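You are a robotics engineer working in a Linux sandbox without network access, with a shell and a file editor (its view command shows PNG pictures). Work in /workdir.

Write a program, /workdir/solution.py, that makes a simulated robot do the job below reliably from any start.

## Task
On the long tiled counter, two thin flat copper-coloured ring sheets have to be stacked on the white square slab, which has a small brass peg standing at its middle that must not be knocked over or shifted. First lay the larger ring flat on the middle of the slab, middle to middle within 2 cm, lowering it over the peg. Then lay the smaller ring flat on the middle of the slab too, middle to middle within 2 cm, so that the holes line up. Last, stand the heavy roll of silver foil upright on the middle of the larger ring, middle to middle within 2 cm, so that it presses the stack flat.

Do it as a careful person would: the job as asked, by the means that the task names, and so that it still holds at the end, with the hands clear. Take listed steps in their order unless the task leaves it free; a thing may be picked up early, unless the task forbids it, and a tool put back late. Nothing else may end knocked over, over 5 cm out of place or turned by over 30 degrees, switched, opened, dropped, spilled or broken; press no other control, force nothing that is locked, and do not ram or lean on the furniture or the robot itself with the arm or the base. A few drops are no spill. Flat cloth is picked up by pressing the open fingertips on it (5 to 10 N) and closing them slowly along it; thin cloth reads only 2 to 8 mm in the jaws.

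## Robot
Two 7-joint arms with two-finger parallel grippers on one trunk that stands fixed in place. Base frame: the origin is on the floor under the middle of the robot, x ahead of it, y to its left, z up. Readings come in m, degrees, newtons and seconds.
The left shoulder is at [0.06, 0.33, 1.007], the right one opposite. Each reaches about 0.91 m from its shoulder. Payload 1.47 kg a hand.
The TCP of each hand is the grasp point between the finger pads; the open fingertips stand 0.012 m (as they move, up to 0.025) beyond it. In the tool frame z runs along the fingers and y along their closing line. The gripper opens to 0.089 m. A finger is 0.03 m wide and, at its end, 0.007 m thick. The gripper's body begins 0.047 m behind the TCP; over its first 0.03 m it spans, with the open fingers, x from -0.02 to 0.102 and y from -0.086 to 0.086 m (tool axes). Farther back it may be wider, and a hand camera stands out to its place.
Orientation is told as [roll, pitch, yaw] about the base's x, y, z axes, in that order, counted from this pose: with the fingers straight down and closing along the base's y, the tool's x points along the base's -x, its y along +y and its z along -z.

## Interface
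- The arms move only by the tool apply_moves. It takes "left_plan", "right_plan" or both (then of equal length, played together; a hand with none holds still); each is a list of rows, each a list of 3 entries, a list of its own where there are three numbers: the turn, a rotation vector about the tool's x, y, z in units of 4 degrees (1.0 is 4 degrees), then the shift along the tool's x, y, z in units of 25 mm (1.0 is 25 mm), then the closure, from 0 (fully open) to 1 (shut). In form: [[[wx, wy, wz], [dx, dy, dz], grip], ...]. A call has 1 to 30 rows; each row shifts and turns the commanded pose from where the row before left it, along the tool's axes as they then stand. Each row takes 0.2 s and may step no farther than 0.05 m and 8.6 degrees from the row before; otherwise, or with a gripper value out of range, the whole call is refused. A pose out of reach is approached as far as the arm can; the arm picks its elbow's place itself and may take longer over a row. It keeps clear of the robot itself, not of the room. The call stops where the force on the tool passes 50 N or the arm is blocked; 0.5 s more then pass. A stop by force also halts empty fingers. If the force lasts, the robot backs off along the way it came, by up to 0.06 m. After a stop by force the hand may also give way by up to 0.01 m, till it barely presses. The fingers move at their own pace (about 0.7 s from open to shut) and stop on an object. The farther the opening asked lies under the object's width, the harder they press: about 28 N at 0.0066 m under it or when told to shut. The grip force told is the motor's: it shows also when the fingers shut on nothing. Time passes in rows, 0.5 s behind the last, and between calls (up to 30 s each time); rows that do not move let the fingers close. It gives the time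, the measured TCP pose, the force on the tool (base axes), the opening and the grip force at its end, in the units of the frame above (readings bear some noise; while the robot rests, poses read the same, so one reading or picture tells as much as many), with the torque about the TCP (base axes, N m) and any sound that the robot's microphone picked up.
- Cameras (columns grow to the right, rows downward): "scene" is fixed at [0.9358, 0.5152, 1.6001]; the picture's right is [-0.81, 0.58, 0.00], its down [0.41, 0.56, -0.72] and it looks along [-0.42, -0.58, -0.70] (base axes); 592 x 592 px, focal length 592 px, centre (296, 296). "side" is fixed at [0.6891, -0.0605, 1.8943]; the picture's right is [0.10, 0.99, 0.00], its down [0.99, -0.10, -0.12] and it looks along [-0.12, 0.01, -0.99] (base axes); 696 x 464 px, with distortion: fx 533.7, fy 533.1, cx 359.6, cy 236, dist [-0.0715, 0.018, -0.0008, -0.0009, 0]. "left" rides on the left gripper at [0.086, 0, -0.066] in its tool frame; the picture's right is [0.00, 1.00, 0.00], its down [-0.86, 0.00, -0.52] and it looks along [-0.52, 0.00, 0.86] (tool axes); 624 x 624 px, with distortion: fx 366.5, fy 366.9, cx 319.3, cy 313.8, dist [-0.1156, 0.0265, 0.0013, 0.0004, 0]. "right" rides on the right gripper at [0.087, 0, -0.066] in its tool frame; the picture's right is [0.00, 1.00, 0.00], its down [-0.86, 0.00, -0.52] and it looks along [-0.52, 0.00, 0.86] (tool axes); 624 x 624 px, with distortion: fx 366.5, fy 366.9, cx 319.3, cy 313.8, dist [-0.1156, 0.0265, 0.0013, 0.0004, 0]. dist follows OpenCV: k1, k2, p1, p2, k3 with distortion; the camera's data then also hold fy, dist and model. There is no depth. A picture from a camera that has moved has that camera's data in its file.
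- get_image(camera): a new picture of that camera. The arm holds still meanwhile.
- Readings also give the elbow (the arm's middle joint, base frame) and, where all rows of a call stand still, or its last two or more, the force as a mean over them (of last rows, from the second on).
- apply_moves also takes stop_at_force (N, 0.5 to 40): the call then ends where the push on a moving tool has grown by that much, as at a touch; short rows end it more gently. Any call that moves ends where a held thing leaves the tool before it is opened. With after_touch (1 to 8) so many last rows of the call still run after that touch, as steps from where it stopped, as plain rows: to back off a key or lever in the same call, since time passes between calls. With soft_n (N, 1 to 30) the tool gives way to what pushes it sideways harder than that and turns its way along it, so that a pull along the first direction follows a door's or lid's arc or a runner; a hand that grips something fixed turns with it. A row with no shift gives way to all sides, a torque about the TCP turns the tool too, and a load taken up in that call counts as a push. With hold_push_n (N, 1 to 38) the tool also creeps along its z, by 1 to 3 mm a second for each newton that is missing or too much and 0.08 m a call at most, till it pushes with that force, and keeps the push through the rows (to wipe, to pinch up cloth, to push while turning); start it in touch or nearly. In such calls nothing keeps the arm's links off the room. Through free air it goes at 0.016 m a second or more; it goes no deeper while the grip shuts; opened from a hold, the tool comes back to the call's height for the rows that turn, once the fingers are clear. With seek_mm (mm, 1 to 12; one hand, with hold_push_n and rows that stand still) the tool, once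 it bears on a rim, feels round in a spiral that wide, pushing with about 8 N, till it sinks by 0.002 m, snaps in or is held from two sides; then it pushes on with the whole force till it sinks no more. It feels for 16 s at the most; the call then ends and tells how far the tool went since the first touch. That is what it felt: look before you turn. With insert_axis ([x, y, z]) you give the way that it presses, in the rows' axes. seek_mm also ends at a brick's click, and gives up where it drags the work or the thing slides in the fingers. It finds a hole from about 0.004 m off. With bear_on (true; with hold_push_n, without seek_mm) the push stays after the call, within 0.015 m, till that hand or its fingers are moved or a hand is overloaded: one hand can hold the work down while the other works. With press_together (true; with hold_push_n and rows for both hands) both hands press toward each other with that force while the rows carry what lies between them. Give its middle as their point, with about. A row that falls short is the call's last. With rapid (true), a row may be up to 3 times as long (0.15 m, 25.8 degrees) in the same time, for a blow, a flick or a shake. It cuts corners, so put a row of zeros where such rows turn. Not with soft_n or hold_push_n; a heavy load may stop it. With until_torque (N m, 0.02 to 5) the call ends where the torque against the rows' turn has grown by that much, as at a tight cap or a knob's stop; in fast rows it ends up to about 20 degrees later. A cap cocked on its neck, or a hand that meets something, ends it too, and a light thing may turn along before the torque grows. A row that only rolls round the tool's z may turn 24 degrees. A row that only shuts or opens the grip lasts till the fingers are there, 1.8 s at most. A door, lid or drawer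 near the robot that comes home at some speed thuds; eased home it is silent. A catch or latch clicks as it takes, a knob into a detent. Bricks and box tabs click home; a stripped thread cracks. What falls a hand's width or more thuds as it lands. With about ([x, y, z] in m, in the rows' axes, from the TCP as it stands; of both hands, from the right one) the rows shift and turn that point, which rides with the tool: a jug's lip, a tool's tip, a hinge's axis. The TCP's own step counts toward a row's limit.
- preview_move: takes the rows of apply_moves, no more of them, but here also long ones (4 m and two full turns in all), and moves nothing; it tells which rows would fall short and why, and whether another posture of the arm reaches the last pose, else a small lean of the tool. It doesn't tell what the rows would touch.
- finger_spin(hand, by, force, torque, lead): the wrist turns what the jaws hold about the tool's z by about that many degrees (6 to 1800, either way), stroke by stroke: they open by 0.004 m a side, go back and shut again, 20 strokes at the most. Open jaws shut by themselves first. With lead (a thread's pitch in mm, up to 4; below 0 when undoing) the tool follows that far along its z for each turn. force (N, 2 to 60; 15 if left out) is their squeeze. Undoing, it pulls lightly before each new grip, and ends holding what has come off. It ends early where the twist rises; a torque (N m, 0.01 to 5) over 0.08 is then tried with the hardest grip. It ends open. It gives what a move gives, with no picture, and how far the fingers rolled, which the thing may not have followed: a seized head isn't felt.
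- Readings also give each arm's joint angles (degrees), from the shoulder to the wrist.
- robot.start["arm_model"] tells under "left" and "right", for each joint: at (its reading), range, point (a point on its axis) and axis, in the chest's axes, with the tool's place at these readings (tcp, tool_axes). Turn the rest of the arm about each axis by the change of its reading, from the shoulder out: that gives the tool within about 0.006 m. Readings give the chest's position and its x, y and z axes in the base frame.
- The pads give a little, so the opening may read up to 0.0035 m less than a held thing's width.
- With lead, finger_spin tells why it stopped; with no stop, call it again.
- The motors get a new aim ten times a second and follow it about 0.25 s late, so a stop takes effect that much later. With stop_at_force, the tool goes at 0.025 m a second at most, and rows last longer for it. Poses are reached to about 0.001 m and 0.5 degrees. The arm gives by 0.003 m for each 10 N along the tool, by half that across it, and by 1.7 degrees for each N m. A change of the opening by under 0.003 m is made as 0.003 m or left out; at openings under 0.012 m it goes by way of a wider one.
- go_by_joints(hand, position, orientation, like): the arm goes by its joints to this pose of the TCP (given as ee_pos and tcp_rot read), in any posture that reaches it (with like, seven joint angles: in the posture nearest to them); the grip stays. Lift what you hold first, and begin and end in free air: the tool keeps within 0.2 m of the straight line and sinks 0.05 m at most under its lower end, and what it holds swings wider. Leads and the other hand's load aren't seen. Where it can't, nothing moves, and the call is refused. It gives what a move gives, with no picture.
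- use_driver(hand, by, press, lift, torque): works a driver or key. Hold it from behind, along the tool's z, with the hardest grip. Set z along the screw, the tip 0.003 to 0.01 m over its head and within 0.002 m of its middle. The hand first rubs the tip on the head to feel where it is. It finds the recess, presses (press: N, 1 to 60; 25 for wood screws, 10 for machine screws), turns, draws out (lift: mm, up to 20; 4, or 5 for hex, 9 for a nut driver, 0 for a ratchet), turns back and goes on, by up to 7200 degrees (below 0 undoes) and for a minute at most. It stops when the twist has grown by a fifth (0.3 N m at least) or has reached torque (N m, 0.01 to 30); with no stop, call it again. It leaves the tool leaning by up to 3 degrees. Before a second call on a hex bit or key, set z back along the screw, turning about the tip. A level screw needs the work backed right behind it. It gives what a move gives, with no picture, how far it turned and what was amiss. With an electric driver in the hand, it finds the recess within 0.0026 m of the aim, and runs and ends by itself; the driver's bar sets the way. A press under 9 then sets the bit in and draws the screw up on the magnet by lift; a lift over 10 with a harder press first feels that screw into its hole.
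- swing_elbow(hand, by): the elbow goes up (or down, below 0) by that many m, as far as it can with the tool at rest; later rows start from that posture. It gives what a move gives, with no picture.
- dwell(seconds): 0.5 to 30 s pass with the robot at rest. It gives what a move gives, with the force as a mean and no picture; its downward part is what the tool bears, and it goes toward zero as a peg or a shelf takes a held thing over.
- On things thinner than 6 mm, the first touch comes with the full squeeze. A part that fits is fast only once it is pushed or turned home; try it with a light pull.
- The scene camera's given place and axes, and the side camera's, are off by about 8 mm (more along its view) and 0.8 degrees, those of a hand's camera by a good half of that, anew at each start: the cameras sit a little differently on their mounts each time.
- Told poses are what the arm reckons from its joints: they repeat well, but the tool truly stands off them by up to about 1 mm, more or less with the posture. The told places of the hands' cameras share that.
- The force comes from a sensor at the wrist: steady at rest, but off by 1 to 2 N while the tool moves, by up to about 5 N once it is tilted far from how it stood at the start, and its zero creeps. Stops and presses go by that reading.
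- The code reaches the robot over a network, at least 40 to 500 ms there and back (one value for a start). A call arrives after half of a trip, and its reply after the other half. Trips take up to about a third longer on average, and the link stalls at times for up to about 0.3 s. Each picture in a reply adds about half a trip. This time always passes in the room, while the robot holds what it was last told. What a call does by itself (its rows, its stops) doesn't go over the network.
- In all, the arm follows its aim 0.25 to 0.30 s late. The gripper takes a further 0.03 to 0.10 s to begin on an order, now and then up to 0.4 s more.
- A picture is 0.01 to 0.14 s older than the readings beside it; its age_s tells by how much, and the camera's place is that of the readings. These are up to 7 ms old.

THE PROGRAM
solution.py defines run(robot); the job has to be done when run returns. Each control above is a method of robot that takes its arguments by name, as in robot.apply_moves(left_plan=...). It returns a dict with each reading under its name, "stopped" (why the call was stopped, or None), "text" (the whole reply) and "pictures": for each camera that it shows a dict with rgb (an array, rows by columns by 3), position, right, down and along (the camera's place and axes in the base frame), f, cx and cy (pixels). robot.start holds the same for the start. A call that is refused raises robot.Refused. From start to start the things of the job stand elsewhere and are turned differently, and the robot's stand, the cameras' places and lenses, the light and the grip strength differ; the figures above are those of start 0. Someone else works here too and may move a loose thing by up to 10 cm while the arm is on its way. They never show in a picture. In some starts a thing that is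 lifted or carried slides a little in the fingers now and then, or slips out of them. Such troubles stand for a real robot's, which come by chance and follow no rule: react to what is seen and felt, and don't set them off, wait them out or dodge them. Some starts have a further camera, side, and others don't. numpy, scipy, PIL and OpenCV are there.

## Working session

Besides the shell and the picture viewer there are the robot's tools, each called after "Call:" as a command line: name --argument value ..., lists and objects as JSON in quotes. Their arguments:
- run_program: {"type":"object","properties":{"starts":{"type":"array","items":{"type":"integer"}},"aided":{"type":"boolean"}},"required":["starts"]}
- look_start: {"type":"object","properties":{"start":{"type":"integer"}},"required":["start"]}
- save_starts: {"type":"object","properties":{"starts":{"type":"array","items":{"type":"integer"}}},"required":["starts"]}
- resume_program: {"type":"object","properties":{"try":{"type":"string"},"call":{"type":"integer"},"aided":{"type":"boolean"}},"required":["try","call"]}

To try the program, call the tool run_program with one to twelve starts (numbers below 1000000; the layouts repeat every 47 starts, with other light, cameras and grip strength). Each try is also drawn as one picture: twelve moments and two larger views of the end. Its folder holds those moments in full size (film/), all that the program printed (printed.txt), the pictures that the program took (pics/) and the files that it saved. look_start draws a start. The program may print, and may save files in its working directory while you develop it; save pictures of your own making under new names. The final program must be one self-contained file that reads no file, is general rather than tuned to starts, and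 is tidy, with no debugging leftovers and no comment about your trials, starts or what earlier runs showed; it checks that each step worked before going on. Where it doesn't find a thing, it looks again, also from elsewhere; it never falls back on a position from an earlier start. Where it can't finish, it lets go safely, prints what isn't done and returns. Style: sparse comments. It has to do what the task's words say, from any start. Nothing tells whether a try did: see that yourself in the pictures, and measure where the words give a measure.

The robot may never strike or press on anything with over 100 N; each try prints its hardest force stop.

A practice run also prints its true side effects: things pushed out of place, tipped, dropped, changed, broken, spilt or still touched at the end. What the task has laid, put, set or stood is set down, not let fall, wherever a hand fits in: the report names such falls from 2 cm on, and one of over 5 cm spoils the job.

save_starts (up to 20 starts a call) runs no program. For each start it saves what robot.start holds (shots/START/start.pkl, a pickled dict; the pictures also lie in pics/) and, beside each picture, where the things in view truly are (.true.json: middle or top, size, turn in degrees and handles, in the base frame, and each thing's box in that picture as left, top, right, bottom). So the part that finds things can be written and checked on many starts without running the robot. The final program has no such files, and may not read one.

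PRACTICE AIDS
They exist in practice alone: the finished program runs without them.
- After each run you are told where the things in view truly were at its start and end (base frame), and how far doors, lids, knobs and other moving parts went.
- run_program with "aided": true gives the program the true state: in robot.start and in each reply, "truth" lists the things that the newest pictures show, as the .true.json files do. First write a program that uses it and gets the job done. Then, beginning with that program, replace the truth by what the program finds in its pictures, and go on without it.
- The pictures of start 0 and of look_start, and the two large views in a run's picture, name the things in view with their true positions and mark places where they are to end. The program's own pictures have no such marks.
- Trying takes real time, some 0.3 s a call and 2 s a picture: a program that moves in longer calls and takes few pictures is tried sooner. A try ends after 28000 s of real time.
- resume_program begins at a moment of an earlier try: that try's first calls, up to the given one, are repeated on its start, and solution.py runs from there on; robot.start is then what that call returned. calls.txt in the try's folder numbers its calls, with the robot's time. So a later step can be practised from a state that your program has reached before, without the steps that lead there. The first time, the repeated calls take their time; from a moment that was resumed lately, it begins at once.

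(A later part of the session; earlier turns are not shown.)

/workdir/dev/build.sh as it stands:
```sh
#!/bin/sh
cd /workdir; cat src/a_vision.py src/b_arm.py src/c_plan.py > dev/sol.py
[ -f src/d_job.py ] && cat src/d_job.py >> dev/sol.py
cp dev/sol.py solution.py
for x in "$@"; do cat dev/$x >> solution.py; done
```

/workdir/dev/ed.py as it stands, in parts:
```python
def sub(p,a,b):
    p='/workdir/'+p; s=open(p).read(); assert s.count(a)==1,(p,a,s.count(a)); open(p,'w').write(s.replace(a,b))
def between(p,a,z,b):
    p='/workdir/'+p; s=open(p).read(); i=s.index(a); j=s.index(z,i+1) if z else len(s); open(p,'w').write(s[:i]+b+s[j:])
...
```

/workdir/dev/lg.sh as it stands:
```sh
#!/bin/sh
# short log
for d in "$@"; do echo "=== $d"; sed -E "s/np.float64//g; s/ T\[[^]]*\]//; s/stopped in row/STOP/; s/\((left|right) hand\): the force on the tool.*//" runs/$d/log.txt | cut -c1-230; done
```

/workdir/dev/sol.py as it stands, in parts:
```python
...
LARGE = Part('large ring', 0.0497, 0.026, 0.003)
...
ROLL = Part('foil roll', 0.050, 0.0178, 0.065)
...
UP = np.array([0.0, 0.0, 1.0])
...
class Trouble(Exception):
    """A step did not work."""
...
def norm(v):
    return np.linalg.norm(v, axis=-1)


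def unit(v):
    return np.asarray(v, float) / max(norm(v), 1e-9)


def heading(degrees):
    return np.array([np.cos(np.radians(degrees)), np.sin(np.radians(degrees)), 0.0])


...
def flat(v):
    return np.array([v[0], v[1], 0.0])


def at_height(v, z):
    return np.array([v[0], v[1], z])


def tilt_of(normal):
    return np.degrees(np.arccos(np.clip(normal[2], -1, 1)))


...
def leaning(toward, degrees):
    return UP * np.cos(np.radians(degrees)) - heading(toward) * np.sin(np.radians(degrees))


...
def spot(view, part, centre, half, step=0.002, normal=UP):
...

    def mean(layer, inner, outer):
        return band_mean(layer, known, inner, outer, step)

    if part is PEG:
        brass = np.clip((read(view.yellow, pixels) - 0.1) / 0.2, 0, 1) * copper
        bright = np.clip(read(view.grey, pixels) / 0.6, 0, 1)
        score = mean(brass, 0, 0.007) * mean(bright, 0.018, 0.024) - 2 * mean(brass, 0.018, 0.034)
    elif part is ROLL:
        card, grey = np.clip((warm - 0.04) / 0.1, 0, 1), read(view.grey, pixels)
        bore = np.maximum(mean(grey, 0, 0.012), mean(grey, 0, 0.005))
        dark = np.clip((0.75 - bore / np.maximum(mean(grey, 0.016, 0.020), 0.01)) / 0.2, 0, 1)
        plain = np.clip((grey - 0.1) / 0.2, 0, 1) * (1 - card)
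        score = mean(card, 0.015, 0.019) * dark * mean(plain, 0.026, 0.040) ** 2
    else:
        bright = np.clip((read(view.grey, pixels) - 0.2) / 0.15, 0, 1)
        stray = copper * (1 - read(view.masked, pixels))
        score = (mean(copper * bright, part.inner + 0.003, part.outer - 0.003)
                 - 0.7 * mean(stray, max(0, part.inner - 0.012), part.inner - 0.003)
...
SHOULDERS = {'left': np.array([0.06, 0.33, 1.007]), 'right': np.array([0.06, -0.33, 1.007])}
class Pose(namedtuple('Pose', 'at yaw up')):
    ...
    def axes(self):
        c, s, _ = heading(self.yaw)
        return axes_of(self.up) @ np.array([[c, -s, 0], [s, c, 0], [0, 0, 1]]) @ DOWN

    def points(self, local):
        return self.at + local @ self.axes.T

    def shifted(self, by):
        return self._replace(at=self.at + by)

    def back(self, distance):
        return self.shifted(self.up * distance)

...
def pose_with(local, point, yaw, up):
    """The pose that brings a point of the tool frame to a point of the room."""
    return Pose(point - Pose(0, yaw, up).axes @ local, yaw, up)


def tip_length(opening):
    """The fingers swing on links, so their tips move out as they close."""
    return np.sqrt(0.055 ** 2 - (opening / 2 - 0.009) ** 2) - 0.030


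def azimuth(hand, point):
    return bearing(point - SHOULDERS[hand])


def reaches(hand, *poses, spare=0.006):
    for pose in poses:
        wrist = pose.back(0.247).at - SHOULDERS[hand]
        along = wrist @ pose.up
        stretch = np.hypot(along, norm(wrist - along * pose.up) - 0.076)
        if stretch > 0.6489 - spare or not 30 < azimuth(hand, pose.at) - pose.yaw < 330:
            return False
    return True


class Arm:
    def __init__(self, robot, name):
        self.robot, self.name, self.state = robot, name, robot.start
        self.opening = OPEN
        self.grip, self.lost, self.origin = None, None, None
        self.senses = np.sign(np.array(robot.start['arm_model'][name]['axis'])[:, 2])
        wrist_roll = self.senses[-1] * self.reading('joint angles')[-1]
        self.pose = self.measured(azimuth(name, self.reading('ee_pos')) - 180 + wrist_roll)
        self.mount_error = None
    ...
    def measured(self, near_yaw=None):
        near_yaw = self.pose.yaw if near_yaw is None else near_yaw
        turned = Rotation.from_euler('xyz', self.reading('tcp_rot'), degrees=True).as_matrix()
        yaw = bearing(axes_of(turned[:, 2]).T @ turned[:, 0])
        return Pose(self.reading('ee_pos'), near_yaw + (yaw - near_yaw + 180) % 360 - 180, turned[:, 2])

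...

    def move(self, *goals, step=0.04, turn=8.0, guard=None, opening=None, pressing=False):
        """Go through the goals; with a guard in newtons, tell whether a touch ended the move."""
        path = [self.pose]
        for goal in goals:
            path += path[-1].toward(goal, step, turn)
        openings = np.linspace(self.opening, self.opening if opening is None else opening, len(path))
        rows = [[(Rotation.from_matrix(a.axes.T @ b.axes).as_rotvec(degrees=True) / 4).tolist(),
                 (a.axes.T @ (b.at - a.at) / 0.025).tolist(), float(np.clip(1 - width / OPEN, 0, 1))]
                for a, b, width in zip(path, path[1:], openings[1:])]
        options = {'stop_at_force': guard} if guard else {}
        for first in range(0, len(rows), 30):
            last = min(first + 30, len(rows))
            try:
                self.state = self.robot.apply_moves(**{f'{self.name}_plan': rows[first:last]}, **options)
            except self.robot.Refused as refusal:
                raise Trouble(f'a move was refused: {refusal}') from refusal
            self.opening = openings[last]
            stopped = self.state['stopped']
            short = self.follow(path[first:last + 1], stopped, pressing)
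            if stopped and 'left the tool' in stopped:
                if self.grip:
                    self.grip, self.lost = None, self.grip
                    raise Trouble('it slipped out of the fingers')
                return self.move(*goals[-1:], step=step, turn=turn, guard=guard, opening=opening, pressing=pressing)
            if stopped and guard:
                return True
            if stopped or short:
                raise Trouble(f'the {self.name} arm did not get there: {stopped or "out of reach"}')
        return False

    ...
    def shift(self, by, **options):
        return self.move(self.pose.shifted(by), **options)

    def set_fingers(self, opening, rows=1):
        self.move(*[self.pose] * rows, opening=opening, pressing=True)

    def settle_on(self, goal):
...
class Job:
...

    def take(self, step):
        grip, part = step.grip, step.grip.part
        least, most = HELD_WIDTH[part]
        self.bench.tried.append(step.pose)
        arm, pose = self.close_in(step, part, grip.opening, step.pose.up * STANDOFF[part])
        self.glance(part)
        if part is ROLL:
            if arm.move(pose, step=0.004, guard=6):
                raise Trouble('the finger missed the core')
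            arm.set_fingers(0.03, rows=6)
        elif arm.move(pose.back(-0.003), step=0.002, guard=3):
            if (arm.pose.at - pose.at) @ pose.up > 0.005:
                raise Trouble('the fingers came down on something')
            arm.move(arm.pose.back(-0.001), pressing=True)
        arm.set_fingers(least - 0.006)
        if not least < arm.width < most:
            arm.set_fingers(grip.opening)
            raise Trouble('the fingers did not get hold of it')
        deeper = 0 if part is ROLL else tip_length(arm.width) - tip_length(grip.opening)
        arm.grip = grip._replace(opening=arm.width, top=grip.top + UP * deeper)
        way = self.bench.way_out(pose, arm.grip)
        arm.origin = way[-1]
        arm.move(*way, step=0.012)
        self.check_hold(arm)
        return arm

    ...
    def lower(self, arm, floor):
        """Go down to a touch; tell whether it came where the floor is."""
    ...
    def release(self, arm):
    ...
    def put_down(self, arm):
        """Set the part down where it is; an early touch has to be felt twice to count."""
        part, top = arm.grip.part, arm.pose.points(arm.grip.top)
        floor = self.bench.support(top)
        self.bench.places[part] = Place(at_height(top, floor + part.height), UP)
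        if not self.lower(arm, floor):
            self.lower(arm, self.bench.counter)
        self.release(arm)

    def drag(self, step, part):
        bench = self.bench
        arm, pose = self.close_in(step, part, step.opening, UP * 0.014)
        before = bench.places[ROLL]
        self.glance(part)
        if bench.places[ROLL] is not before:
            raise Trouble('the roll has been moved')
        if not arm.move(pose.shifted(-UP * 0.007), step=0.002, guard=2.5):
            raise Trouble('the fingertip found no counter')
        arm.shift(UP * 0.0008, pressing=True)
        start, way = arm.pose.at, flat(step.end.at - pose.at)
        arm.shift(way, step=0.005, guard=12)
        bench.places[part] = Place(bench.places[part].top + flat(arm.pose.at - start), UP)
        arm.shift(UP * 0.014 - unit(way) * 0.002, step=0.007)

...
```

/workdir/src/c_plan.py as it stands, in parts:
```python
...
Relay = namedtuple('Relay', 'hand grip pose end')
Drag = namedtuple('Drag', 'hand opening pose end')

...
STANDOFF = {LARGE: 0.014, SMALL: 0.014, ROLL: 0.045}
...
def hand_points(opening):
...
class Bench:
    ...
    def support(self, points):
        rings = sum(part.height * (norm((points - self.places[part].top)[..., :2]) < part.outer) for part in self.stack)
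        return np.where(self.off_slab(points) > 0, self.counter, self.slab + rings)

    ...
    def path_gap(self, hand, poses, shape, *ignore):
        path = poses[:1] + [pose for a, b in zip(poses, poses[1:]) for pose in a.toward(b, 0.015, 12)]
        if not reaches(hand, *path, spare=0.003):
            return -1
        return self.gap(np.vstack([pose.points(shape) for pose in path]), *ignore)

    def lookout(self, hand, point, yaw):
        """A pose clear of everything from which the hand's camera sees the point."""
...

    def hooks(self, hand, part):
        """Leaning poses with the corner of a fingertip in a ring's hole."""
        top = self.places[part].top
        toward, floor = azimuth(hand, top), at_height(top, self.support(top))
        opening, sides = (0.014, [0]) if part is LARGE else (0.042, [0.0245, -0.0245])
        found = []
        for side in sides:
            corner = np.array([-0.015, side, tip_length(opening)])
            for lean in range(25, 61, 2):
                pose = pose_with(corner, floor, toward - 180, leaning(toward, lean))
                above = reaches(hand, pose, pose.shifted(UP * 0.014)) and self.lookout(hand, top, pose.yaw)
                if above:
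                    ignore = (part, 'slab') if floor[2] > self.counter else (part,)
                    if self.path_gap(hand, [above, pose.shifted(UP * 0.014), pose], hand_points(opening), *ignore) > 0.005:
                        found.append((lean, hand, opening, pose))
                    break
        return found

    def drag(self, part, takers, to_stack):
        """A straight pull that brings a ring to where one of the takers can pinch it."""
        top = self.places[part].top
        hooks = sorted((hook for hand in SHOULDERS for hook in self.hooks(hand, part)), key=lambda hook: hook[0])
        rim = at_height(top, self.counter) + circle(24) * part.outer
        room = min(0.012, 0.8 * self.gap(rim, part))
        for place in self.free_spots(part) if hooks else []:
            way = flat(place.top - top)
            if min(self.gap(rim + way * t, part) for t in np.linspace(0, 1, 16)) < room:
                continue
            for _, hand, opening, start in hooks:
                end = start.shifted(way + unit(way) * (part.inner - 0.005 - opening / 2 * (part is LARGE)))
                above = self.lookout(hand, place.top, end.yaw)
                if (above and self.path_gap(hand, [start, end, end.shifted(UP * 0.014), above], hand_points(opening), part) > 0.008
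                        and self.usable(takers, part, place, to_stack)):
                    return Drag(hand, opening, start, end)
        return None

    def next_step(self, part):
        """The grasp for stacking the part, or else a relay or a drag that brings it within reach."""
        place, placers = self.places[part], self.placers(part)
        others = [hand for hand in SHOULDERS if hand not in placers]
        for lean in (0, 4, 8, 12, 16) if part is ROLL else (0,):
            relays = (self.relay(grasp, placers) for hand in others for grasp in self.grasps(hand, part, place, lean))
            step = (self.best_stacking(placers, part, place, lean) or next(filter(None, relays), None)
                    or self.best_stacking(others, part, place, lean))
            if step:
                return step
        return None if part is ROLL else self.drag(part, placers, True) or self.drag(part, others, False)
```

```bash
cd /workdir; sh dev/lg.sh 018_start10 | cut -c1-250 | head -75; grep -l "ointm" runs/*/log.txt | while read f; do n=$(grep -o "'ointm': (\[[^]]*\]" $f | sort -u | wc -l); [ $n -gt 1 ] && echo $f $n; done
```

```text
=== 018_start10
   #1 t5.8 r n12 g p[360.9, -494.6, 1169.7] r[0.0, -0.1, -89.0] F[0.3, 0.4, -0.1] w0.0888 0.1 
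   #2 t11.2 l n20 g p[652.9, 31.2, 1018.7] r[-0.2, 3.1, 153.2] F[0.1, 0.2, -0.1] w0.0888 0.1 
   #3 pic 0 left {'large': ([0.466, 0.169, 0.891], 0), 'ointm': ([0.68, 0.021, 0.896], 0), 'small': ([0.692, -0.202, 0.891], 0), 'foil ': ([0.511, -0.263, 0.922], 0), 'brass': ([0.68, 0.021, 0.912], 0), 'woode': ([0.965, 0.021, 0.
peg True [682.0, 19.3, 926.9] err [2.0, -1.7, 4.4]
survey 0.893865671992546 0 {'large ring': ([462.3, 166.3, 896.9], 'err [-3.7, -2.7, 4.4]'), 'small ring': ([682.3, -203.7, 896.9], 'err [-9.7, -1.7, 4.4]'), 'foil roll': ([510.0, -264.0, 958.9], 'err [-1.0, -1.0, 4.4]'), 'peg': ([
STEP large ring ('Grasp', 'right', [439.6, 138.3, 917.5], -219, 0, '') 0.3s
   #4 t16.2 l n15 g p[359.7, 494.1, 1169.8] r[0.1, 0.1, 153.4] F[-0.1, 0.0, 0.1] w0.0888 0.0 
   #5 t21.2 r n18 g p[445.9, 178.1, 1019.1] r[0.1, 0.1, 141.1] F[-0.2, -0.3, 0.1] w0.0888 0.0 
   #6 pic 1 right 
measure large ring ([466.0, 171.3, 893.3], (0.0), 'err [-0.0, 2.3, 0.8]')
STEP large ring ('Grasp', 'right', [443.3, 143.3, 913.9], -219, 0, '') 0.3s
   #7 t23.7 r n1 g p[449.4, 184.5, 1014.2] r[0.1, 0.1, 141.1] F[0.0, -0.2, -0.1] w0.042 0.1 
   #8 t28.3 r n20 g8 p[444.2, 142.2, 928.3] r[0.2, 0.1, 141.1] F[-0.1, -0.2, 0.1] w0.042 0.0 
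   #9 pic 2 right 
measure large ring ([466.1, 170.8, 893.3], (0.0), 'err [0.1, 1.8, 0.8]')
   #10 t29.3 r n1 g p[444.2, 142.6, 928.6] r[0.1, 0.1, 141.1] F[-0.1, -0.2, 0.0] w0.042 0.1 
   #11 t30.1 r n1 g p[443.4, 142.1, 927.4] r[0.1, 0.1, 141.1] F[0.1, -0.2, 0.2] w0.042 0.0 
   #12 t30.9 r n1 g p[443.2, 143.6, 927.6] r[0.1, 0.1, 141.1] F[0.1, -0.1, 0.2] w0.042 0.0 
   #13 t33.5 r n9 g3 p[443.9, 142.9, 913.8] r[0.1, 0.1, 141.1] F[-0.2, -0.7, 1.0] w0.042 0.0 STOP 9 
   #14 t34.3 r n1 g p[443.9, 142.9, 913.8] r[0.0, 0.1, 141.2] F[-0.3, -0.6, 2.2] w0.042 0.1 
   #15 t35.5 r n1 g p[444.1, 143.0, 915.0] r[0.0, 0.0, 141.2] F[-0.5, -0.9, 4.7] w0.0244 27.3 
   #16 t36.5 r n2 g p[443.4, 142.0, 933.4] r[0.1, 0.1, 141.2] F[0.0, 0.0, -1.1] w0.0244 27.2 
   #17 t38.1 r n12 g p[507.1, 101.2, 934.6] r[0.0, 0.1, 138.6] F[-0.1, -0.1, -0.3] w0.0 22.7 STOP 5 (right hand): the held thing left the tool;
PRINT large ring: it slipped out of the fingers
   #18 t39.3 r n3 g p[507.1, 101.4, 948.8] r[0.0, 0.1, 138.6] F[0.0, -0.1, 0.1] w0.0 23.2 
   #19 t40.7 r n4 g p[507.5, 101.2, 1016.0] r[-0.1, 0.1, 138.6] F[-0.1, -0.1, -0.1] w0.0 22.4 
STEP large ring ('Grasp', 'right', [481.2, 76.2, 913.9], -226, 0, '') 0.2s
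   #20 t41.8 r n1 g p[494.1, 114.8, 1015.7] r[0.0, 0.1, 133.6] F[0.4, -0.1, 0.0] w0.0804 0.0 
   #21 pic 3 right {'large': ([0.49, 0.152, 0.891], 0)}
measure large ring ([489.0, 155.5, 893.2], (0.0), 'err [-1.0, 3.5, 0.7]')
STEP large ring ('Grasp', 'right', [465.2, 128.5, 913.9], -221, 0, '') 0.3s
   #22 t43.3 r n2 g p[473.5, 168.6, 1015.0] r[0.0, 0.0, 138.5] F[0.2, -0.4, 0.2] w0.0424 0.0 
   #23 t47.9 r n20 g8 p[464.7, 129.1, 928.0] r[0.0, -0.1, 138.5] F[-0.2, -0.1, 0.2] w0.0424 0.1 
   #24 pic 4 right 
measure large ring ([489.5, 154.0, 893.1], (0.0), 'err [-0.5, 2.0, 0.6]')
   #25 t48.9 r n1 g p[465.5, 127.1, 927.0] r[0.0, -0.1, 138.5] F[0.0, -0.1, 0.1] w0.0424 0.0 
   #26 t51.4 r n9 g3 p[465.5, 127.3, 913.9] r[0.0, -0.1, 138.5] F[0.0, 0.0, 0.7] w0.0424 0.0 STOP 9 
   #27 t52.2 r n1 g p[465.5, 127.4, 913.9] r[0.0, -0.1, 138.5] F[0.0, -0.3, 2.3] w0.0424 0.1 
   #28 t53.6 r n1 g p[465.9, 127.5, 914.9] r[0.0, 0.0, 138.5] F[0.1, -0.5, 4.5] w0.0252 27.4 
   #29 t54.6 r n2 g p[465.0, 126.6, 933.8] r[0.2, 0.0, 138.5] F[-0.1, 0.0, -1.0] w0.0252 27.7 
   #30 t57.5 r n11 g p[600.2, 39.5, 954.0] r[0.0, 0.0, 134.3] F[-0.2, -0.1, -1.2] w0.0244 28.3 
   #31 pic 5 right {'large': ([0.625, 0.063, 0.929], 1)}
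held [-1.6, -35.6, 23.0] [ 0.  0. -1.] err [-0.5, 2.5, 0.5]
peg True [680.1, 22.6, 923.2] err [0.1, 1.6, 0.7]
   #32 t58.5 r n1 g p[600.1, 42.0, 954.8] r[0.0, 0.1, 134.4] F[0.0, -0.4, -0.9] w0.0244 27.8 
   #33 t60.3 r n6 g p[650.4, -9.6, 955.4] r[-0.1, 0.0, 134.4] F[0.0, 0.1, -0.7] w0.0244 27.7 
   #34 t64.3 r n20 g3 p[650.8, -9.7, 927.1] r[-0.5, 0.1, 134.3] F[0.0, -0.3, -0.1] w0.0244 28.0 STOP 17 
lower True -1.1 lean 0
   #35 t65.3 r n1 g p[650.7, -9.7, 927.3] r[-0.1, 0.0, 134.6] F[-0.1, -0.1, -0.1] w0.0309 0.1 
   #36 t66.5 r n3 g p[650.6, -9.5, 942.1] r[-0.1, 0.0, 134.6] F[0.0, -0.2, 0.0] w0.0309 0.1 
   #37 t67.9 r n4 g p[644.6, -12.4, 1014.6] r[-3.0, 0.9, 134.6] F[0.2, 0.0, -0.1] w0.0309 0.0 
   #38 t68.9 r n2 g p[651.1, 27.7, 1014.1] r[-8.4, 2.3, 134.4] F[-0.1, -0.4, 0.2] w0.0884 0.0 
   #39 pic 6 right {'large': ([0.675, 0.014, 0.903], 0)}
STACKED large ring [-4.9, -5.8, -18.0]
STEP small ring ('Grasp', 'right', [682.3, -203.7, 906.0], -169, 0, '') 0.1s
   #40 t71.7 r n9 g p[662.1, -207.8, 1015.2] r[-0.1, 0.1, -168.4] F[0.1, -0.3, 0.0] w0.0884 0.2 
   #41 pic 7 right 
measure small ring ([690.3, -200.4, 893.4], (0.0), 'err [-1.7, 1.6, 0.9]')
STEP small ring ('Grasp', 'right', [690.3, -200.4, 906.2], -168, 0, '') 0.1s
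   #42 t72.8 r n1 g p[670.6, -204.8, 1015.9] r[-0.1, 0.2, -168.4] F[-0.1, 0.2, -0.1] w0.0783 0.1 
   #43 t77.4 r n20 g8 p[690.4, -200.6, 918.8] r[-0.1, 0.1, -168.4] F[-0.1, -0.2, 0.2] w0.0783 0.1 
   #44 pic 8 right {'small': ([0.688, -0.149, 0.891], 0)}
measure small ring None
measure small ring ([687.0, -147.1, 893.5], (0.0), 'err [-1.0, 1.9, 1.0]')
PRINT small ring: it has been moved
   #45 t78.8 r n3 g p[690.3, -200.4, 933.4] r[-0.1, 0.2, -168.4] F[0.1, -0.2, 0.0] w0.0783 0.0 
   #46 t80.4 r n5 g p[690.4, -200.3, 1014.2] r[-0.1, 0.1, -168.4] F[0.1, -0.4, -0.1] w0.0783 0.0 
STEP small ring ('Grasp', 'right', [687.0, -147.1, 906.3], -119, 0, '') 0.1s
   #47 t82.5 r n7 g p[677.4, -164.4, 1016.1] r[0.0, 0.2, -118.8] F[0.2, -0.3, 0.0] w0.0888 0.1 
   #48 pic 9 right 
measure small ring ([685.9, -148.5, 893.3], (0.0), 'err [-2.1, 0.5, 0.8]')
STEP small ring ('Grasp', 'right', [685.9, -148.5, 906.1], -119, 0, '') 0.1s
   #49 t83.6 r n1 g p[676.2, -166.4, 1015.1] r[0.0, 0.1, -118.9] F[-0.1, -0.2, -0.1] w0.0788 0.0 
   #50 t88.2 r n20 g8 p[686.1, -148.5, 919.4] r[0.0, 0.1, -118.9] F[0.0, -0.1, 0.1] w0.0788 0.0 
runs/018_start10/log.txt 3
```

```bash
cd /workdir; sh dev/lg.sh 018_start10 | cut -c1-250 | sed -n '76,150p'; grep -n -o "'ointm': (\[[^]]*\]" runs/018_start10/log.txt
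```

```text
   #51 pic 10 right 
measure small ring ([686.1, -148.5, 893.4], (0.0), 'err [-1.9, 0.5, 0.9]')
   #52 t89.2 r n1 g p[686.1, -148.5, 919.7] r[0.0, 0.1, -118.9] F[-0.1, -0.1, 0.1] w0.0788 0.1 
   #53 pic 11 scene 
   #54 t91.8 r n9 g3 p[686.3, -148.6, 906.0] r[0.0, 0.1, -118.9] F[0.1, -0.2, 0.6] w0.0788 0.7 STOP 9 
   #55 t92.7 r n1 g p[686.3, -148.6, 905.9] r[0.0, 0.1, -118.9] F[0.0, -0.2, 2.0] w0.0792 0.3 
   #56 t93.9 r n1 g p[686.4, -148.2, 908.4] r[0.0, 0.1, -118.9] F[-1.9, -0.7, 6.8] w0.0712 27.1 
   #57 t95.1 r n3 g p[685.5, -148.2, 930.5] r[0.0, 0.1, -118.9] F[-0.2, -0.2, -0.8] w0.0712 26.8 
   #58 t97.5 r n9 g p[634.0, -15.0, 948.2] r[0.7, 5.0, -140.3] F[0.0, -0.1, -1.0] w0.0712 26.6 
   #59 pic 12 right {'small': ([0.635, -0.014, 0.932], 5)}
held [1.1, -2.1, 13.9] [-0.  0. -1.] err [-0.4, 1.9, 0.9]
peg True [678.6, 21.9, 923.3] err [-1.4, 0.9, 0.8]
   #60 t98.6 r n1 g p[633.4, -17.8, 946.5] r[0.5, 4.1, -140.3] F[0.0, 0.1, -0.6] w0.0712 27.1 
   #61 t100.2 r n5 g p[678.1, 19.9, 946.6] r[0.9, 3.9, -140.2] F[0.2, 0.0, -0.5] w0.0712 26.3 
   #62 t101.1 r n1 g p[677.9, 17.9, 946.6] r[0.9, 4.0, -140.3] F[-0.2, -0.1, -0.5] w0.0712 26.5 
   #63 t102.0 r n1 g p[677.9, 20.2, 946.0] r[0.9, 3.9, -140.2] F[0.2, -0.3, -0.7] w0.0712 27.1 
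   #64 t105.3 r n17 g3 p[678.6, 19.4, 924.9] r[0.8, 3.9, -140.3] F[-0.2, -0.2, 0.6] w0.0712 26.8 STOP 14 
lower True -0.1 lean 4
   #65 t106.9 r n1 g p[678.6, 19.4, 925.0] r[0.8, 3.9, -140.3] F[0.1, -0.2, 0.1] w0.0773 0.1 
   #66 t108.1 r n3 g p[677.9, 19.1, 938.7] r[0.8, 3.9, -140.2] F[0.1, -0.1, -0.2] w0.0773 0.1 
   #67 t109.5 r n4 g p[661.5, 10.1, 1011.1] r[1.6, 8.9, -140.1] F[0.2, -0.1, 0.0] w0.0773 0.0 
   #68 t110.4 r n1 g p[653.5, 3.6, 1014.0] r[0.9, 6.0, -140.2] F[0.1, 0.0, 0.2] w0.0888 0.1 
   #69 pic 13 right {'small': ([0.68, 0.02, 0.906], 0)}
STACKED small ring [-0.7, -0.1, -15.0]
STEP foil roll ('Grasp', 'right', [478.3, -268.6, 942.3], -82, 0, '') 0.2s
   #70 t113.2 r n9 g p[512.7, -283.8, 1040.3] r[0.1, 0.2, -81.3] F[0.3, -0.3, -0.2] w0.0888 0.1 
   #71 pic 14 right 
measure foil roll ([509.9, -263.5, 955.3], (0.0), 'err [-1.1, -0.5, 0.8]')
STEP foil roll ('Grasp', 'right', [478.2, -268.2, 942.3], -82, 0, '') 0.2s
   #72 t114.9 r n1 g p[512.7, -283.8, 1040.4] r[0.0, 0.1, -81.5] F[0.1, -0.1, 0.0] w0.0567 0.0 
   #73 t118.3 r n14 g8 p[477.6, -268.9, 987.3] r[0.0, 0.1, -81.5] F[0.3, -0.2, 0.1] w0.0567 0.0 
   #74 pic 15 right 
measure foil roll ([510.5, -263.6, 955.3], (0.0), 'err [-0.5, -0.6, 0.8]')
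   #75 t119.3 r n1 g p[478.6, -268.7, 987.3] r[0.0, 0.1, -81.5] F[0.2, -0.1, 0.1] w0.0567 0.0 
   #76 t122.3 r n12 g6 p[478.7, -268.8, 942.5] r[-0.1, 0.1, -81.5] F[0.2, -0.2, 0.2] w0.0567 0.2 
   #77 t124.9 r n6 g p[479.4, -268.6, 943.6] r[0.1, 0.0, -81.8] F[0.7, 0.1, 0.4] w0.0353 16.2 
   #78 t126.3 r n1 g p[479.4, -268.6, 943.6] r[0.1, 0.0, -81.8] F[0.1, 0.0, 0.1] w0.0353 27.1 
   #79 t127.5 r n3 g p[478.5, -269.0, 966.9] r[-0.5, 0.1, -81.8] F[0.2, -0.4, -9.7] w0.0353 26.9 
   #80 t131.3 r n16 g p[670.0, -60.6, 975.7] r[1.1, -0.5, -70.7] F[0.3, -3.4, -9.5] w0.0344 28.1 
   #81 pic 16 right {'large': ([0.697, 0.091, 0.903], 0), 'ointm': ([0.701, 0.098, 0.896], 0), 'small': ([0.701, 0.097, 0.906], 0), 'foil ': ([0.698, -0.051, 0.927], 1), 'brass': ([0.701, 0.098, 0.912], 0)}
held [2.1, 27.5, 14.1] [-0. -0. -1.] err [-2.4, 1.4, 2.7]
peg False [678.6, 21.9, 923.3] err [-22.4, -76.1, 0.8]
PRINT foil roll: cannot see the peg
   #82 t135.3 r n16 g p[479.3, -266.2, 999.5] r[-0.3, -0.2, -81.8] F[0.2, -0.1, -9.4] w0.0344 28.3 
   #83 t138.4 r n15 g7 p[480.5, -265.9, 972.6] r[0.4, 0.2, -81.7] F[0.4, -0.1, -8.0] w0.0344 27.3 STOP 13 
lower True 3.3 lean 0
   #84 t140.4 r n4 g p[480.1, -265.9, 972.9] r[0.0, -0.1, -81.7] F[0.1, -0.2, 0.2] w0.0565 0.0 
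   #85 t142.7 r n8 g p[480.0, -265.7, 1017.8] r[0.1, -0.1, -81.7] F[0.1, -0.1, -0.1] w0.0565 0.1 
STEP foil roll ('Grasp', 'right', [474.6, -265.1, 942.3], -81, 0, '') 0.2s
   #86 t144.2 r n1 g p[508.8, -279.9, 1040.4] r[0.0, -0.1, -81.2] F[0.2, -0.1, 0.4] w0.0888 0.0 
   #87 pic 17 right {'foil ': ([0.509, -0.262, 0.922], 0)}
measure foil roll ([507.9, -261.8, 955.3], (0.0), 'err [-1.1, 0.2, 0.8]')
STEP foil roll ('Grasp', 'right', [476.3, -266.6, 942.3], -81, 0, '') 0.2s
   #88 t145.8 r n1 g p[510.6, -281.1, 1040.5] r[0.0, -0.1, -81.2] F[0.1, -0.1, 0.1] w0.0567 0.0 
   #89 t149.2 r n14 g8 p[475.8, -267.0, 986.9] r[0.0, -0.1, -81.2] F[0.1, -0.1, 0.3] w0.0567 0.1 
   #90 pic 18 right 
measure foil roll ([508.7, -262.2, 955.3], (0.0), 'err [-0.3, -0.2, 0.8]')
   #91 t150.2 r n1 g p[476.8, -266.7, 986.9] r[0.0, -0.1, -81.2] F[0.0, 0.0, 0.2] w0.0567 0.1 
   #92 t153.2 r n12 g6 p[476.9, -266.9, 942.1] r[0.0, -0.1, -81.2] F[0.0, -0.1, 0.1] w0.0567 0.0 
   #93 t156.8 r n6 g p[477.7, -267.1, 943.6] r[0.2, 0.2, -81.4] F[2.6, 0.9, 1.9] w0.0344 16.2 
   #94 t158.1 r n1 g p[477.7, -267.1, 943.6] r[0.1, 0.1, -81.4] F[2.0, 1.4, 1.9] w0.0344 27.6 
   #95 t159.4 r n3 g p[476.7, -266.9, 967.4] r[-0.6, -0.1, -81.4] F[0.3, -0.1, -9.3] w0.0344 27.0 
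   #96 t164.1 r n16 g p[671.7, -57.8, 983.2] r[2.1, 0.2, -70.4] F[0.4, -0.1, -9.0] w0.0344 27.1 
   #97 pic 19 right {'foil ': ([0.7, -0.047, 0.962], 2)}
held [2.5, 27.7, -12.5] [ 0.  0. -1.] err [-3.5, 0.6, 2.2]
peg False [678.6, 21.9, 923.3] err [-22.4, -76.1, 0.8]
PRINT foil roll: cannot see the peg
   #98 t168.1 r n16 g p[476.8, -267.3, 967.0] r[-0.2, 0.1, -81.4] F[1.0, -0.2, -9.2] w0.0344 27.5 
   #99 t170.9 r n13 g7 p[476.6, -267.5, 943.9] r[0.1, 0.0, -81.4] F[-0.5, -0.1, -7.6] w0.0344 26.3 STOP 11 
lower True 1.1 lean 0
   #100 t173.6 r n4 g p[476.0, -267.2, 942.0] r[0.3, 0.0, -81.4] F[0.1, 0.0, 0.2] w0.0571 0.1 
   #101 t175.9 r n8 g p[475.5, -266.9, 987.2] r[0.3, 0.0, -81.5] F[0.1, -0.3, 0.0] w0.0571 0.1 
   #102 t176.9 r n2 g p[475.7, -266.9, 1015.2] r[0.3, 0.0, -81.4] F[0.0, -0.1, -0.1] w0.0571 0.0 
STEP foil roll ('Grasp', 'right', [472.3, -265.4, 942.3], -81, 0, '') 0.2s
   #103 t178.1 r n2 g p[507.2, -280.8, 1039.6] r[0.2, 0.0, -81.4] F[0.2, 0.0, 0.2] w0.0884 0.1 
3:'ointm': ([0.68, 0.021, 0.896]
114:'ointm': ([0.701, 0.098, 0.896]
231:'ointm': ([0.701, 0.099, 0.896]
```

```bash
cd /workdir; cp -r src src_bak_030; cd dev; python3 - <<'E'
from ed import *
between(A,"def reaches(","class Arm:",'''def wrist_joint(hand, pose):
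    """The last bending joint, from the shoulder; it lies off the tool's axis."""
    flange = pose.back(0.247).at - SHOULDERS[hand]
    return flange - 0.076 * unit(flange - (flange @ pose.up) * pose.up)


def forearm_points(hand, pose):
    joint, side = wrist_joint(hand, pose), heading(azimuth(hand, pose.at) + 90)
    belly = [side * 0.035 - UP * 0.028, -UP * 0.045, -side * 0.035 - UP * 0.028]
    return np.vstack([SHOULDERS[hand] + joint * share + belly for share in np.arange(0.6, 1.06, 0.05)])


def reaches(hand, *poses, spare=0.006):
    return all(norm(wrist_joint(hand, pose)) < 0.6489 - spare and 30 < azimuth(hand, pose.at) - pose.yaw < 330
               for pose in poses)


''')
sub(A,"def move(self, *goals, step=0.04, turn=8.0, guard=None, opening=None, pressing=False):","def move(self, *goals, step=0.04, turn=8.0, guard=None, opening=None, pressing=False, **options):")
sub(A,"        options = {'stop_at_force': guard} if guard else {}\n","        if guard:\n            options['stop_at_force'] = guard\n")
sub(A,"    def set_fingers(","""    def rub(self, by, force):
        self.shift(by, step=0.004, hold_push_n=force, insert_axis=(-UP @ self.pose.axes).tolist())
        self.pose = self.measured()

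    def set_fingers(""")
sub(P,"Drag = namedtuple('Drag', 'hand opening pose end')","Drag = namedtuple('Drag', 'hand opening pose end hooked')")
sub(P,"        return self.gap(np.vstack([pose.points(shape) for pose in path]), *ignore)",
"""        low_arm = [forearm_points(hand, pose) for pose in path if tilt_of(pose.up) > 45]
        return self.gap(np.vstack([pose.points(shape) for pose in path] + low_arm), *ignore)""")
between(P,"    def hooks(","    def drag(",'''    def fingertip_at(self, hand, part, point, opening, side=0):
        """The least leaning pose that sets the corner of a fingertip on a point of a ring."""
        top = self.places[part].top
        toward, corner = azimuth(hand, top), np.array([-0.015, side, tip_length(opening)])
        ignore = (part, 'slab') if self.support(top) > self.counter else (part,)
        for lean in range(25, 64, 2):
            pose = pose_with(corner, point, toward - 180, leaning(toward, lean))
            above = reaches(hand, pose, pose.shifted(UP * 0.014)) and self.lookout(hand, top, pose.yaw)
            if above:
                gap = self.path_gap(hand, [above, pose.shifted(UP * 0.014), pose], hand_points(opening), *ignore)
                return pose if gap > 0.005 else None
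        return None

    def hooks(self, part):
        top = self.places[part].top
        opening, sides = (0.014, [0]) if part is LARGE else (0.042, [0.0245, -0.0245])
        found = [(hand, opening, pose) for hand in SHOULDERS for side in sides
                 if (pose := self.fingertip_at(hand, part, at_height(top, self.support(top)), opening, side))]
        return sorted(found, key=lambda hook: tilt_of(hook[2].up))

''')
sub(P,'''        top = self.places[part].top
        hooks = sorted((hook for hand in SHOULDERS for hook in self.hooks(hand, part)), key=lambda hook: hook[0])
''','''        top, hooks = self.places[part].top, self.hooks(part)
''')
sub(P,'''"""A straight pull that brings a ring to where one of the takers can pinch it."""''','''"""A straight pull, with a fingertip in its hole, that brings a ring to where a taker can pinch it."""''')
sub(P,"for _, hand, opening, start in hooks:","for hand, opening, start in hooks:")
sub(P,'''                    return Drag(hand, opening, start, end)
        return None
''','''                    return Drag(hand, opening, start, end, hooked=True)
        return None

    def tug(self, part):
        """For a ring whose hole is out of reach: a short pull with the fingertips pressed on its near rim."""
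        top = self.places[part].top
        for hand in SHOULDERS:
            inward = -heading(azimuth(hand, top))
            start = self.fingertip_at(hand, part, top + inward * (part.outer - 0.008), 0.014)
            if start and tilt_of(start.up) > 35:
                end = start.shifted(inward * 0.06)
                if self.path_gap(hand, [start, end], hand_points(0.014), part) > 0.008:
                    return Drag(hand, 0.014, start, end, hooked=False)
        return None
''')
sub(P,"        return None if part is ROLL else self.drag(part, placers, True) or self.drag(part, others, False)",
"""        if part is ROLL:
            return None
        return self.drag(part, placers, True) or self.drag(part, others, False) or self.tug(part)""")
sub(J,'''            raise Trouble('the fingertip found no counter')
        arm.shift(UP * 0.0008, pressing=True)
        start, way = arm.pose.at, flat(step.end.at - pose.at)
        arm.shift(way, step=0.005, guard=12)
''','''            raise Trouble('the fingertip touched nothing')
        start, way = arm.pose.at, flat(step.end.at - pose.at)
        if step.hooked:
            arm.shift(UP * 0.0008, pressing=True)
            arm.shift(way, step=0.005, guard=12)
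        else:
            arm.rub(way, force=7)
''')
sub(J,'''            if arm.move(pose, step=0.004, guard=6):
                raise Trouble('the finger missed the core')
            arm.set_fingers(0.03, rows=6)
''','''            pose = self.enter_core(arm, pose)
            arm.set_fingers(0.03, rows=6)
''')
sub(J,"    def take(self, step):",'''    def enter_core(self, arm, pose):
        """The finger is nearly as wide as the core: where it meets the rim, try a little to either side."""
        for aside in (0, 0.002, -0.002):
            aim = pose.shifted(pose.axes[:, 0] * aside)
            if aside:
                arm.settle_on(aim.back(STANDOFF[ROLL]))
            if not arm.move(aim, step=0.004, guard=6):
                return aim
        raise Trouble('the finger missed the core')

    def take(self, step):''')
sub(J,'''        if not self.lower(arm, floor):
            self.lower(arm, self.bench.counter)
        self.release(arm)
''','''        try:
            if not self.lower(arm, floor):
                self.lower(arm, self.bench.counter)
        finally:
            if arm.grip:
                self.release(arm)
''')
E
cd ..; sh dev/build.sh dbg.py; python3 dev/p1.py '[0]' > /tmp/p1.txt; grep -c BAD /tmp/p1.txt; grep -E "^(BAD )?(46|33|28)" /tmp/p1.txt; cat dev/ed.py
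```

```text
0
28/0 | L: dragl(43,18cm) l sp270 dy-5 LEAN5 | S: dragr(27,23cm) l sp180 dy30 LEAN14 | F: relayr(0.54,-0.16) l sp90 dy18 LEAN9  2s
33/0 | L: r sp270 dy-6 LEAN14 | S: dragr(41,42cm) r sp180 dy57 LEAN23 via | F: r sp90 dy8 LEAN17  2s
46/0 | L: dragl(43,17cm) l sp270 dy-5 LEAN2 | S: dragr(35,17cm) r sp180 dy26 LEAN13 | F: l sp90 dy5 LEAN7  1s
def sub(p,a,b):
    p='/workdir/'+p; s=open(p).read(); assert s.count(a)==1,(p,a,s.count(a)); open(p,'w').write(s.replace(a,b))
def between(p,a,z,b):
    p='/workdir/'+p; s=open(p).read(); i=s.index(a); j=s.index(z,i+1) if z else len(s); open(p,'w').write(s[:i]+b+s[j:])
V,A,P,J='src/a_vision.py','src/b_arm.py','src/c_plan.py','src/d_job.py'
```

Call:
run_program --starts '[46]' --aided true

```text
start 46: the program ran to its end; ended at 246 s after 125 calls; force stops 0; side effects: none; picture: runs/031_start46/film.png
truly, at the start (base frame, m): large bath ring middle [0.92, 0.207, 0.891], turned 128.0 degrees; ointment slab middle [0.73, 0.01, 0.896], turned -90.0 degrees; small bath ring middle [0.885, -0.196, 0.891], turned 116.0 degrees; foil roll middle [0.527, -0.067, 0.922], turned 14.0 degrees; brass weight middle [0.73, 0.01, 0.912], turned 180.0 degrees
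truly, at the end (base frame, m): large bath ring middle [0.721, 0.012, 0.903], turned 124.0 degrees; ointment slab middle [0.73, 0.01, 0.896], turned -90.0 degrees; small bath ring middle [0.728, 0.009, 0.906], turned 149.0 degrees; foil roll middle [0.726, 0.011, 0.94], turned 17.0 degrees; brass weight middle [0.73, 0.01, 0.912], turned 180.0 degrees
large ring: it has been moved
Both rings and the roll are stacked over the peg.
```

```bash
cd /workdir; sh dev/lg.sh 031_start46 | cut -c1-200 | head -50
```

```text
=== 031_start46
   #1 t6.0 r n12 g p[360.9, -494.9, 1170.1] r[-0.1, 0.1, -88.8] F[0.2, 0.3, 0.3] w0.0888 0.0 j31,-33 
   #2 UNTWIST right [-25.7, -22.2, -2.3, 105.0, -0.6, 97.3, -119.1] None
   #3 t14.3 l n28 g p[692.6, 23.8, 1008.3] r[0.0, 11.8, 154.4] F[0.2, 0.0, -0.2] w0.0888 0.0 j12,42 
   #4 pic 0 left {'large': ([0.92, 0.207, 0.891], 0), 'ointm': ([0.73, 0.01, 0.896], 0), 'small': ([0.885, -0.196, 0.891], 0), 'foil ': ([0.527, -0.067, 0.922], 0), 'brass': ([0.73, 0.01, 0.912], 0), 
peg True [729.3, 10.8, 921.3] err [-0.7, 0.8, -1.2]
survey 0.8882676242233195 0 {'small ring': ([884.3, -199.7, 891.3], 'err [-0.7, -3.7, -1.2]'), 'foil roll': ([528.0, -68.0, 953.3], 'err [1.0, -1.0, -1.2]'), 'peg': ([729.3, 10.8, 921.3], 'err [-0.7, 
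STEP large ring ('Drag', 'left', [915.3, 209.3, 916.5], -188, 45, [739.0, 200.3, 916.5]) 0.2s
   #5 t17.0 l n7 g p[835.2, 221.5, 1004.1] r[0.2, 29.9, 172.0] F[0.5, 0.3, -0.1] w0.0888 0.0 j-2,46 
   #6 pic 1 left 
measure large ring ([920.2, 207.3, 891.8], (0.0), 'err [0.2, 0.3, -0.7]')
STEP large ring ('Drag', 'left', [914.2, 208.1, 917.3], -188, 43, [740.0, 200.2, 917.3]) 0.2s
   #7 t18.6 l n2 g p[796.2, 226.8, 1007.2] r[0.1, 21.3, 172.0] F[0.7, 0.2, 0.2] w0.0888 0.0 j-4,43 
   #8 t19.8 l n2 g p[840.6, 218.5, 1004.6] r[0.1, 27.0, 171.9] F[0.4, 0.2, -0.1] w0.0135 0.0 j-1,52 
   #9 t24.7 l n21 g8 p[913.3, 207.9, 931.1] r[0.1, 42.9, 171.9] F[-0.1, 0.5, 0.4] w0.0135 0.0 j2,66 
   #10 pic 2 left {'large': ([0.956, 0.165, 0.891], 0)}
measure large ring None
measure large ring ([956.4, 165.5, 892.3], (0.0), 'err [0.4, 0.5, -0.2]')
PRINT large ring: it has been moved
   #11 t26.2 l n3 g p[904.2, 210.2, 941.1] r[0.1, 42.9, 172.0] F[0.3, 0.3, 0.0] w0.0135 0.0 j0,61 
   #12 t28.0 l n5 g p[843.4, 218.5, 1003.9] r[-0.3, 30.2, 171.7] F[0.3, 0.4, 0.6] w0.0135 0.1 j-2,48 
STEP large ring ('Drag', 'left', [909.5, 174.2, 920.7], -190, 43, [850.4, 185.0, 920.7]) 0.1s
   #13 t29.1 l n2 g p[852.6, 184.2, 1001.4] r[0.2, 35.8, 169.9] F[0.0, 0.2, 0.3] w0.0888 0.1 j0,48 
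   #14 pic 3 left 
measure large ring ([956.4, 165.5, 891.9], (0.0), 'err [0.4, 0.5, -0.6]')
STEP large ring ('Drag', 'left', [909.5, 174.2, 920.4], -190, 43, [850.4, 185.0, 920.4]) 0.1s
   #15 t30.8 l n3 g p[807.8, 192.5, 1006.1] r[0.1, 24.1, 169.8] F[0.1, 0.3, 0.1] w0.0888 0.1 j0,45 
   #16 t32.0 l n2 g p[852.6, 184.2, 1001.8] r[0.0, 35.8, 169.7] F[0.0, 0.0, -0.1] w0.0139 0.0 j0,48 
   #17 t36.3 l n18 g8 p[908.6, 174.6, 934.1] r[-0.2, 42.8, 169.5] F[0.3, 0.2, 0.1] w0.0139 0.1 j4,67 
   #18 pic 4 left 
measure large ring ([956.5, 165.4, 892.1], (0.0), 'err [0.5, 0.4, -0.4]')
   #19 t37.4 l n1 g p[909.3, 174.0, 934.6] r[-0.2, 42.8, 169.5] F[0.1, 0.4, 0.3] w0.0139 0.0 j5,67 
   #20 t40.2 l n11 g2.5 p[909.2, 173.8, 920.1] r[-0.2, 42.8, 169.5] F[0.3, 0.9, 1.3] w0.0139 0.1 j4,68 STOP 11 
   #21 t44.0 l n16 g p[851.6, 184.3, 917.1] r[-0.1, 43.7, 169.6] F[3.6, -0.2, 5.9] w0.0139 0.1 j1,48 
   #22 t45.3 l n3 g p[852.3, 185.0, 923.3] r[0.2, 43.0, 169.8] F[0.0, 0.6, 0.1] w0.0139 0.0 j0,48 
STEP large ring ('Drag', 'left', [894.6, 176.4, 917.7], -190, 39, [742.2, 203.2, 917.7]) 0.2s
   #23 t47.1 l n5 g p[807.4, 192.4, 1005.9] r[-0.2, 24.0, 169.6] F[0.3, 0.3, 0.1] w0.0139 0.1 j0,45 
   #24 t48.3 l n1 g p[820.0, 189.7, 1004.4] r[-0.1, 27.1, 169.7] F[0.0, 0.4, 0.5] w0.0888 0.0 j0,45 
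   #25 pic 5 left {'large': ([0.934, 0.169, 0.891], 0)}
measure large ring ([934.3, 168.9, 891.7], (0.0), 'err [0.3, -0.1, -0.8]')
STEP large ring ('Drag', 'left', [924.5, 170.7, 916.0], -190, 51, [736.4, 204.3, 916.0]) 0.2s
   #26 t50.3 l n1 g p[847.8, 184.3, 1004.4] r[-0.2, 30.0, 169.4] F[0.1, 0.2, 0.2] w0.0139 0.1 j3,53 
   #27 t55.5 l n22 g8 p[924.4, 169.9, 930.3] r[-0.1, 51.1, 169.4] F[0.1, 0.3, 0.5] w0.0139 0.1 j5,69 
   #28 pic 6 left 
measure large ring ([933.7, 168.8, 892.0], (0.0), 'err [-0.3, -0.2, -0.5]')
   #29 t56.6 l n1 g p[924.3, 170.4, 930.2] r[-0.1, 51.1, 169.4] F[0.0, 0.3, 0.4] w0.0139 0.0 j5,69 
   #30 t59.4 l n11 g2.5 p[924.3, 169.8, 916.0] r[-0.1, 51.1, 169.4] F[0.1, 0.3, 1.4] w0.0139 0.1 j5,70 STOP 11 
   #31 t60.2 l n1 g p[924.1, 169.6, 916.4] r[-0.1, 51.1, 169.4] F[0.0, 0.3, 0.5] w0.0139 0.0 j5,70 
   #32 t66.9 l n30 g12 p[780.2, 197.0, 919.1] r[-0.1, 51.5, 169.4] F[1.7, -0.2, 4.2] w0.0139 0.0 j10,34 
   #33 t69.4 l n9 g12 p[736.5, 205.9, 919.0] r[0.0, 51.5, 169.5] F[1.7, -0.7, 4.7] w0.0139 0.0 j15,28 
```

View /workdir/runs/031_start46/film.png

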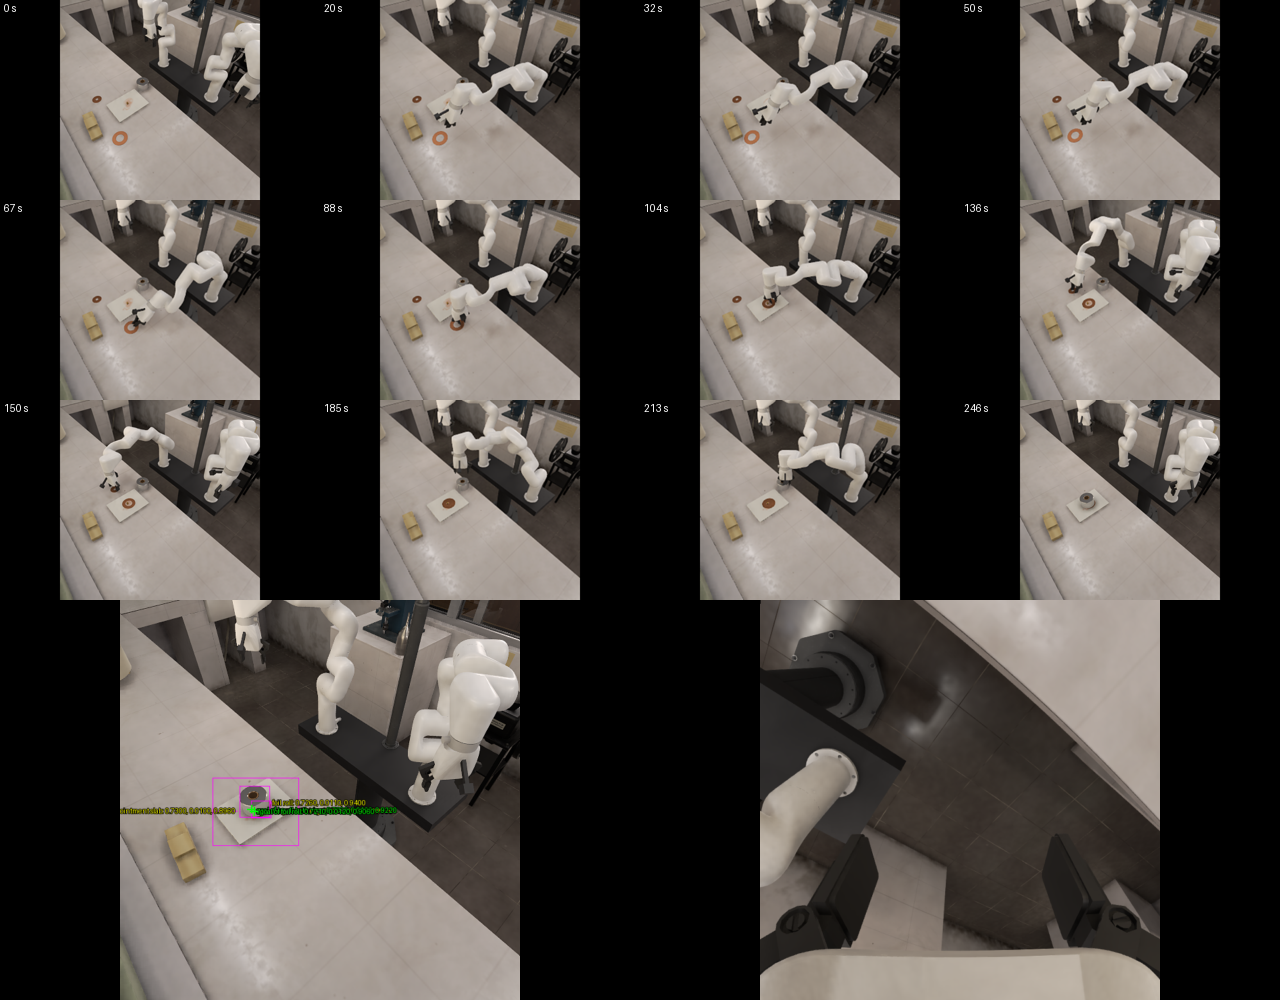

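```bash
cd /workdir/dev; python3 - <<'E'
from ed import *
sub(P,"start.shifted(inward * 0.06)","start.shifted(inward * 0.04)")
E
cd ..; sh dev/build.sh dbg.py
```

```text
(no output)
```

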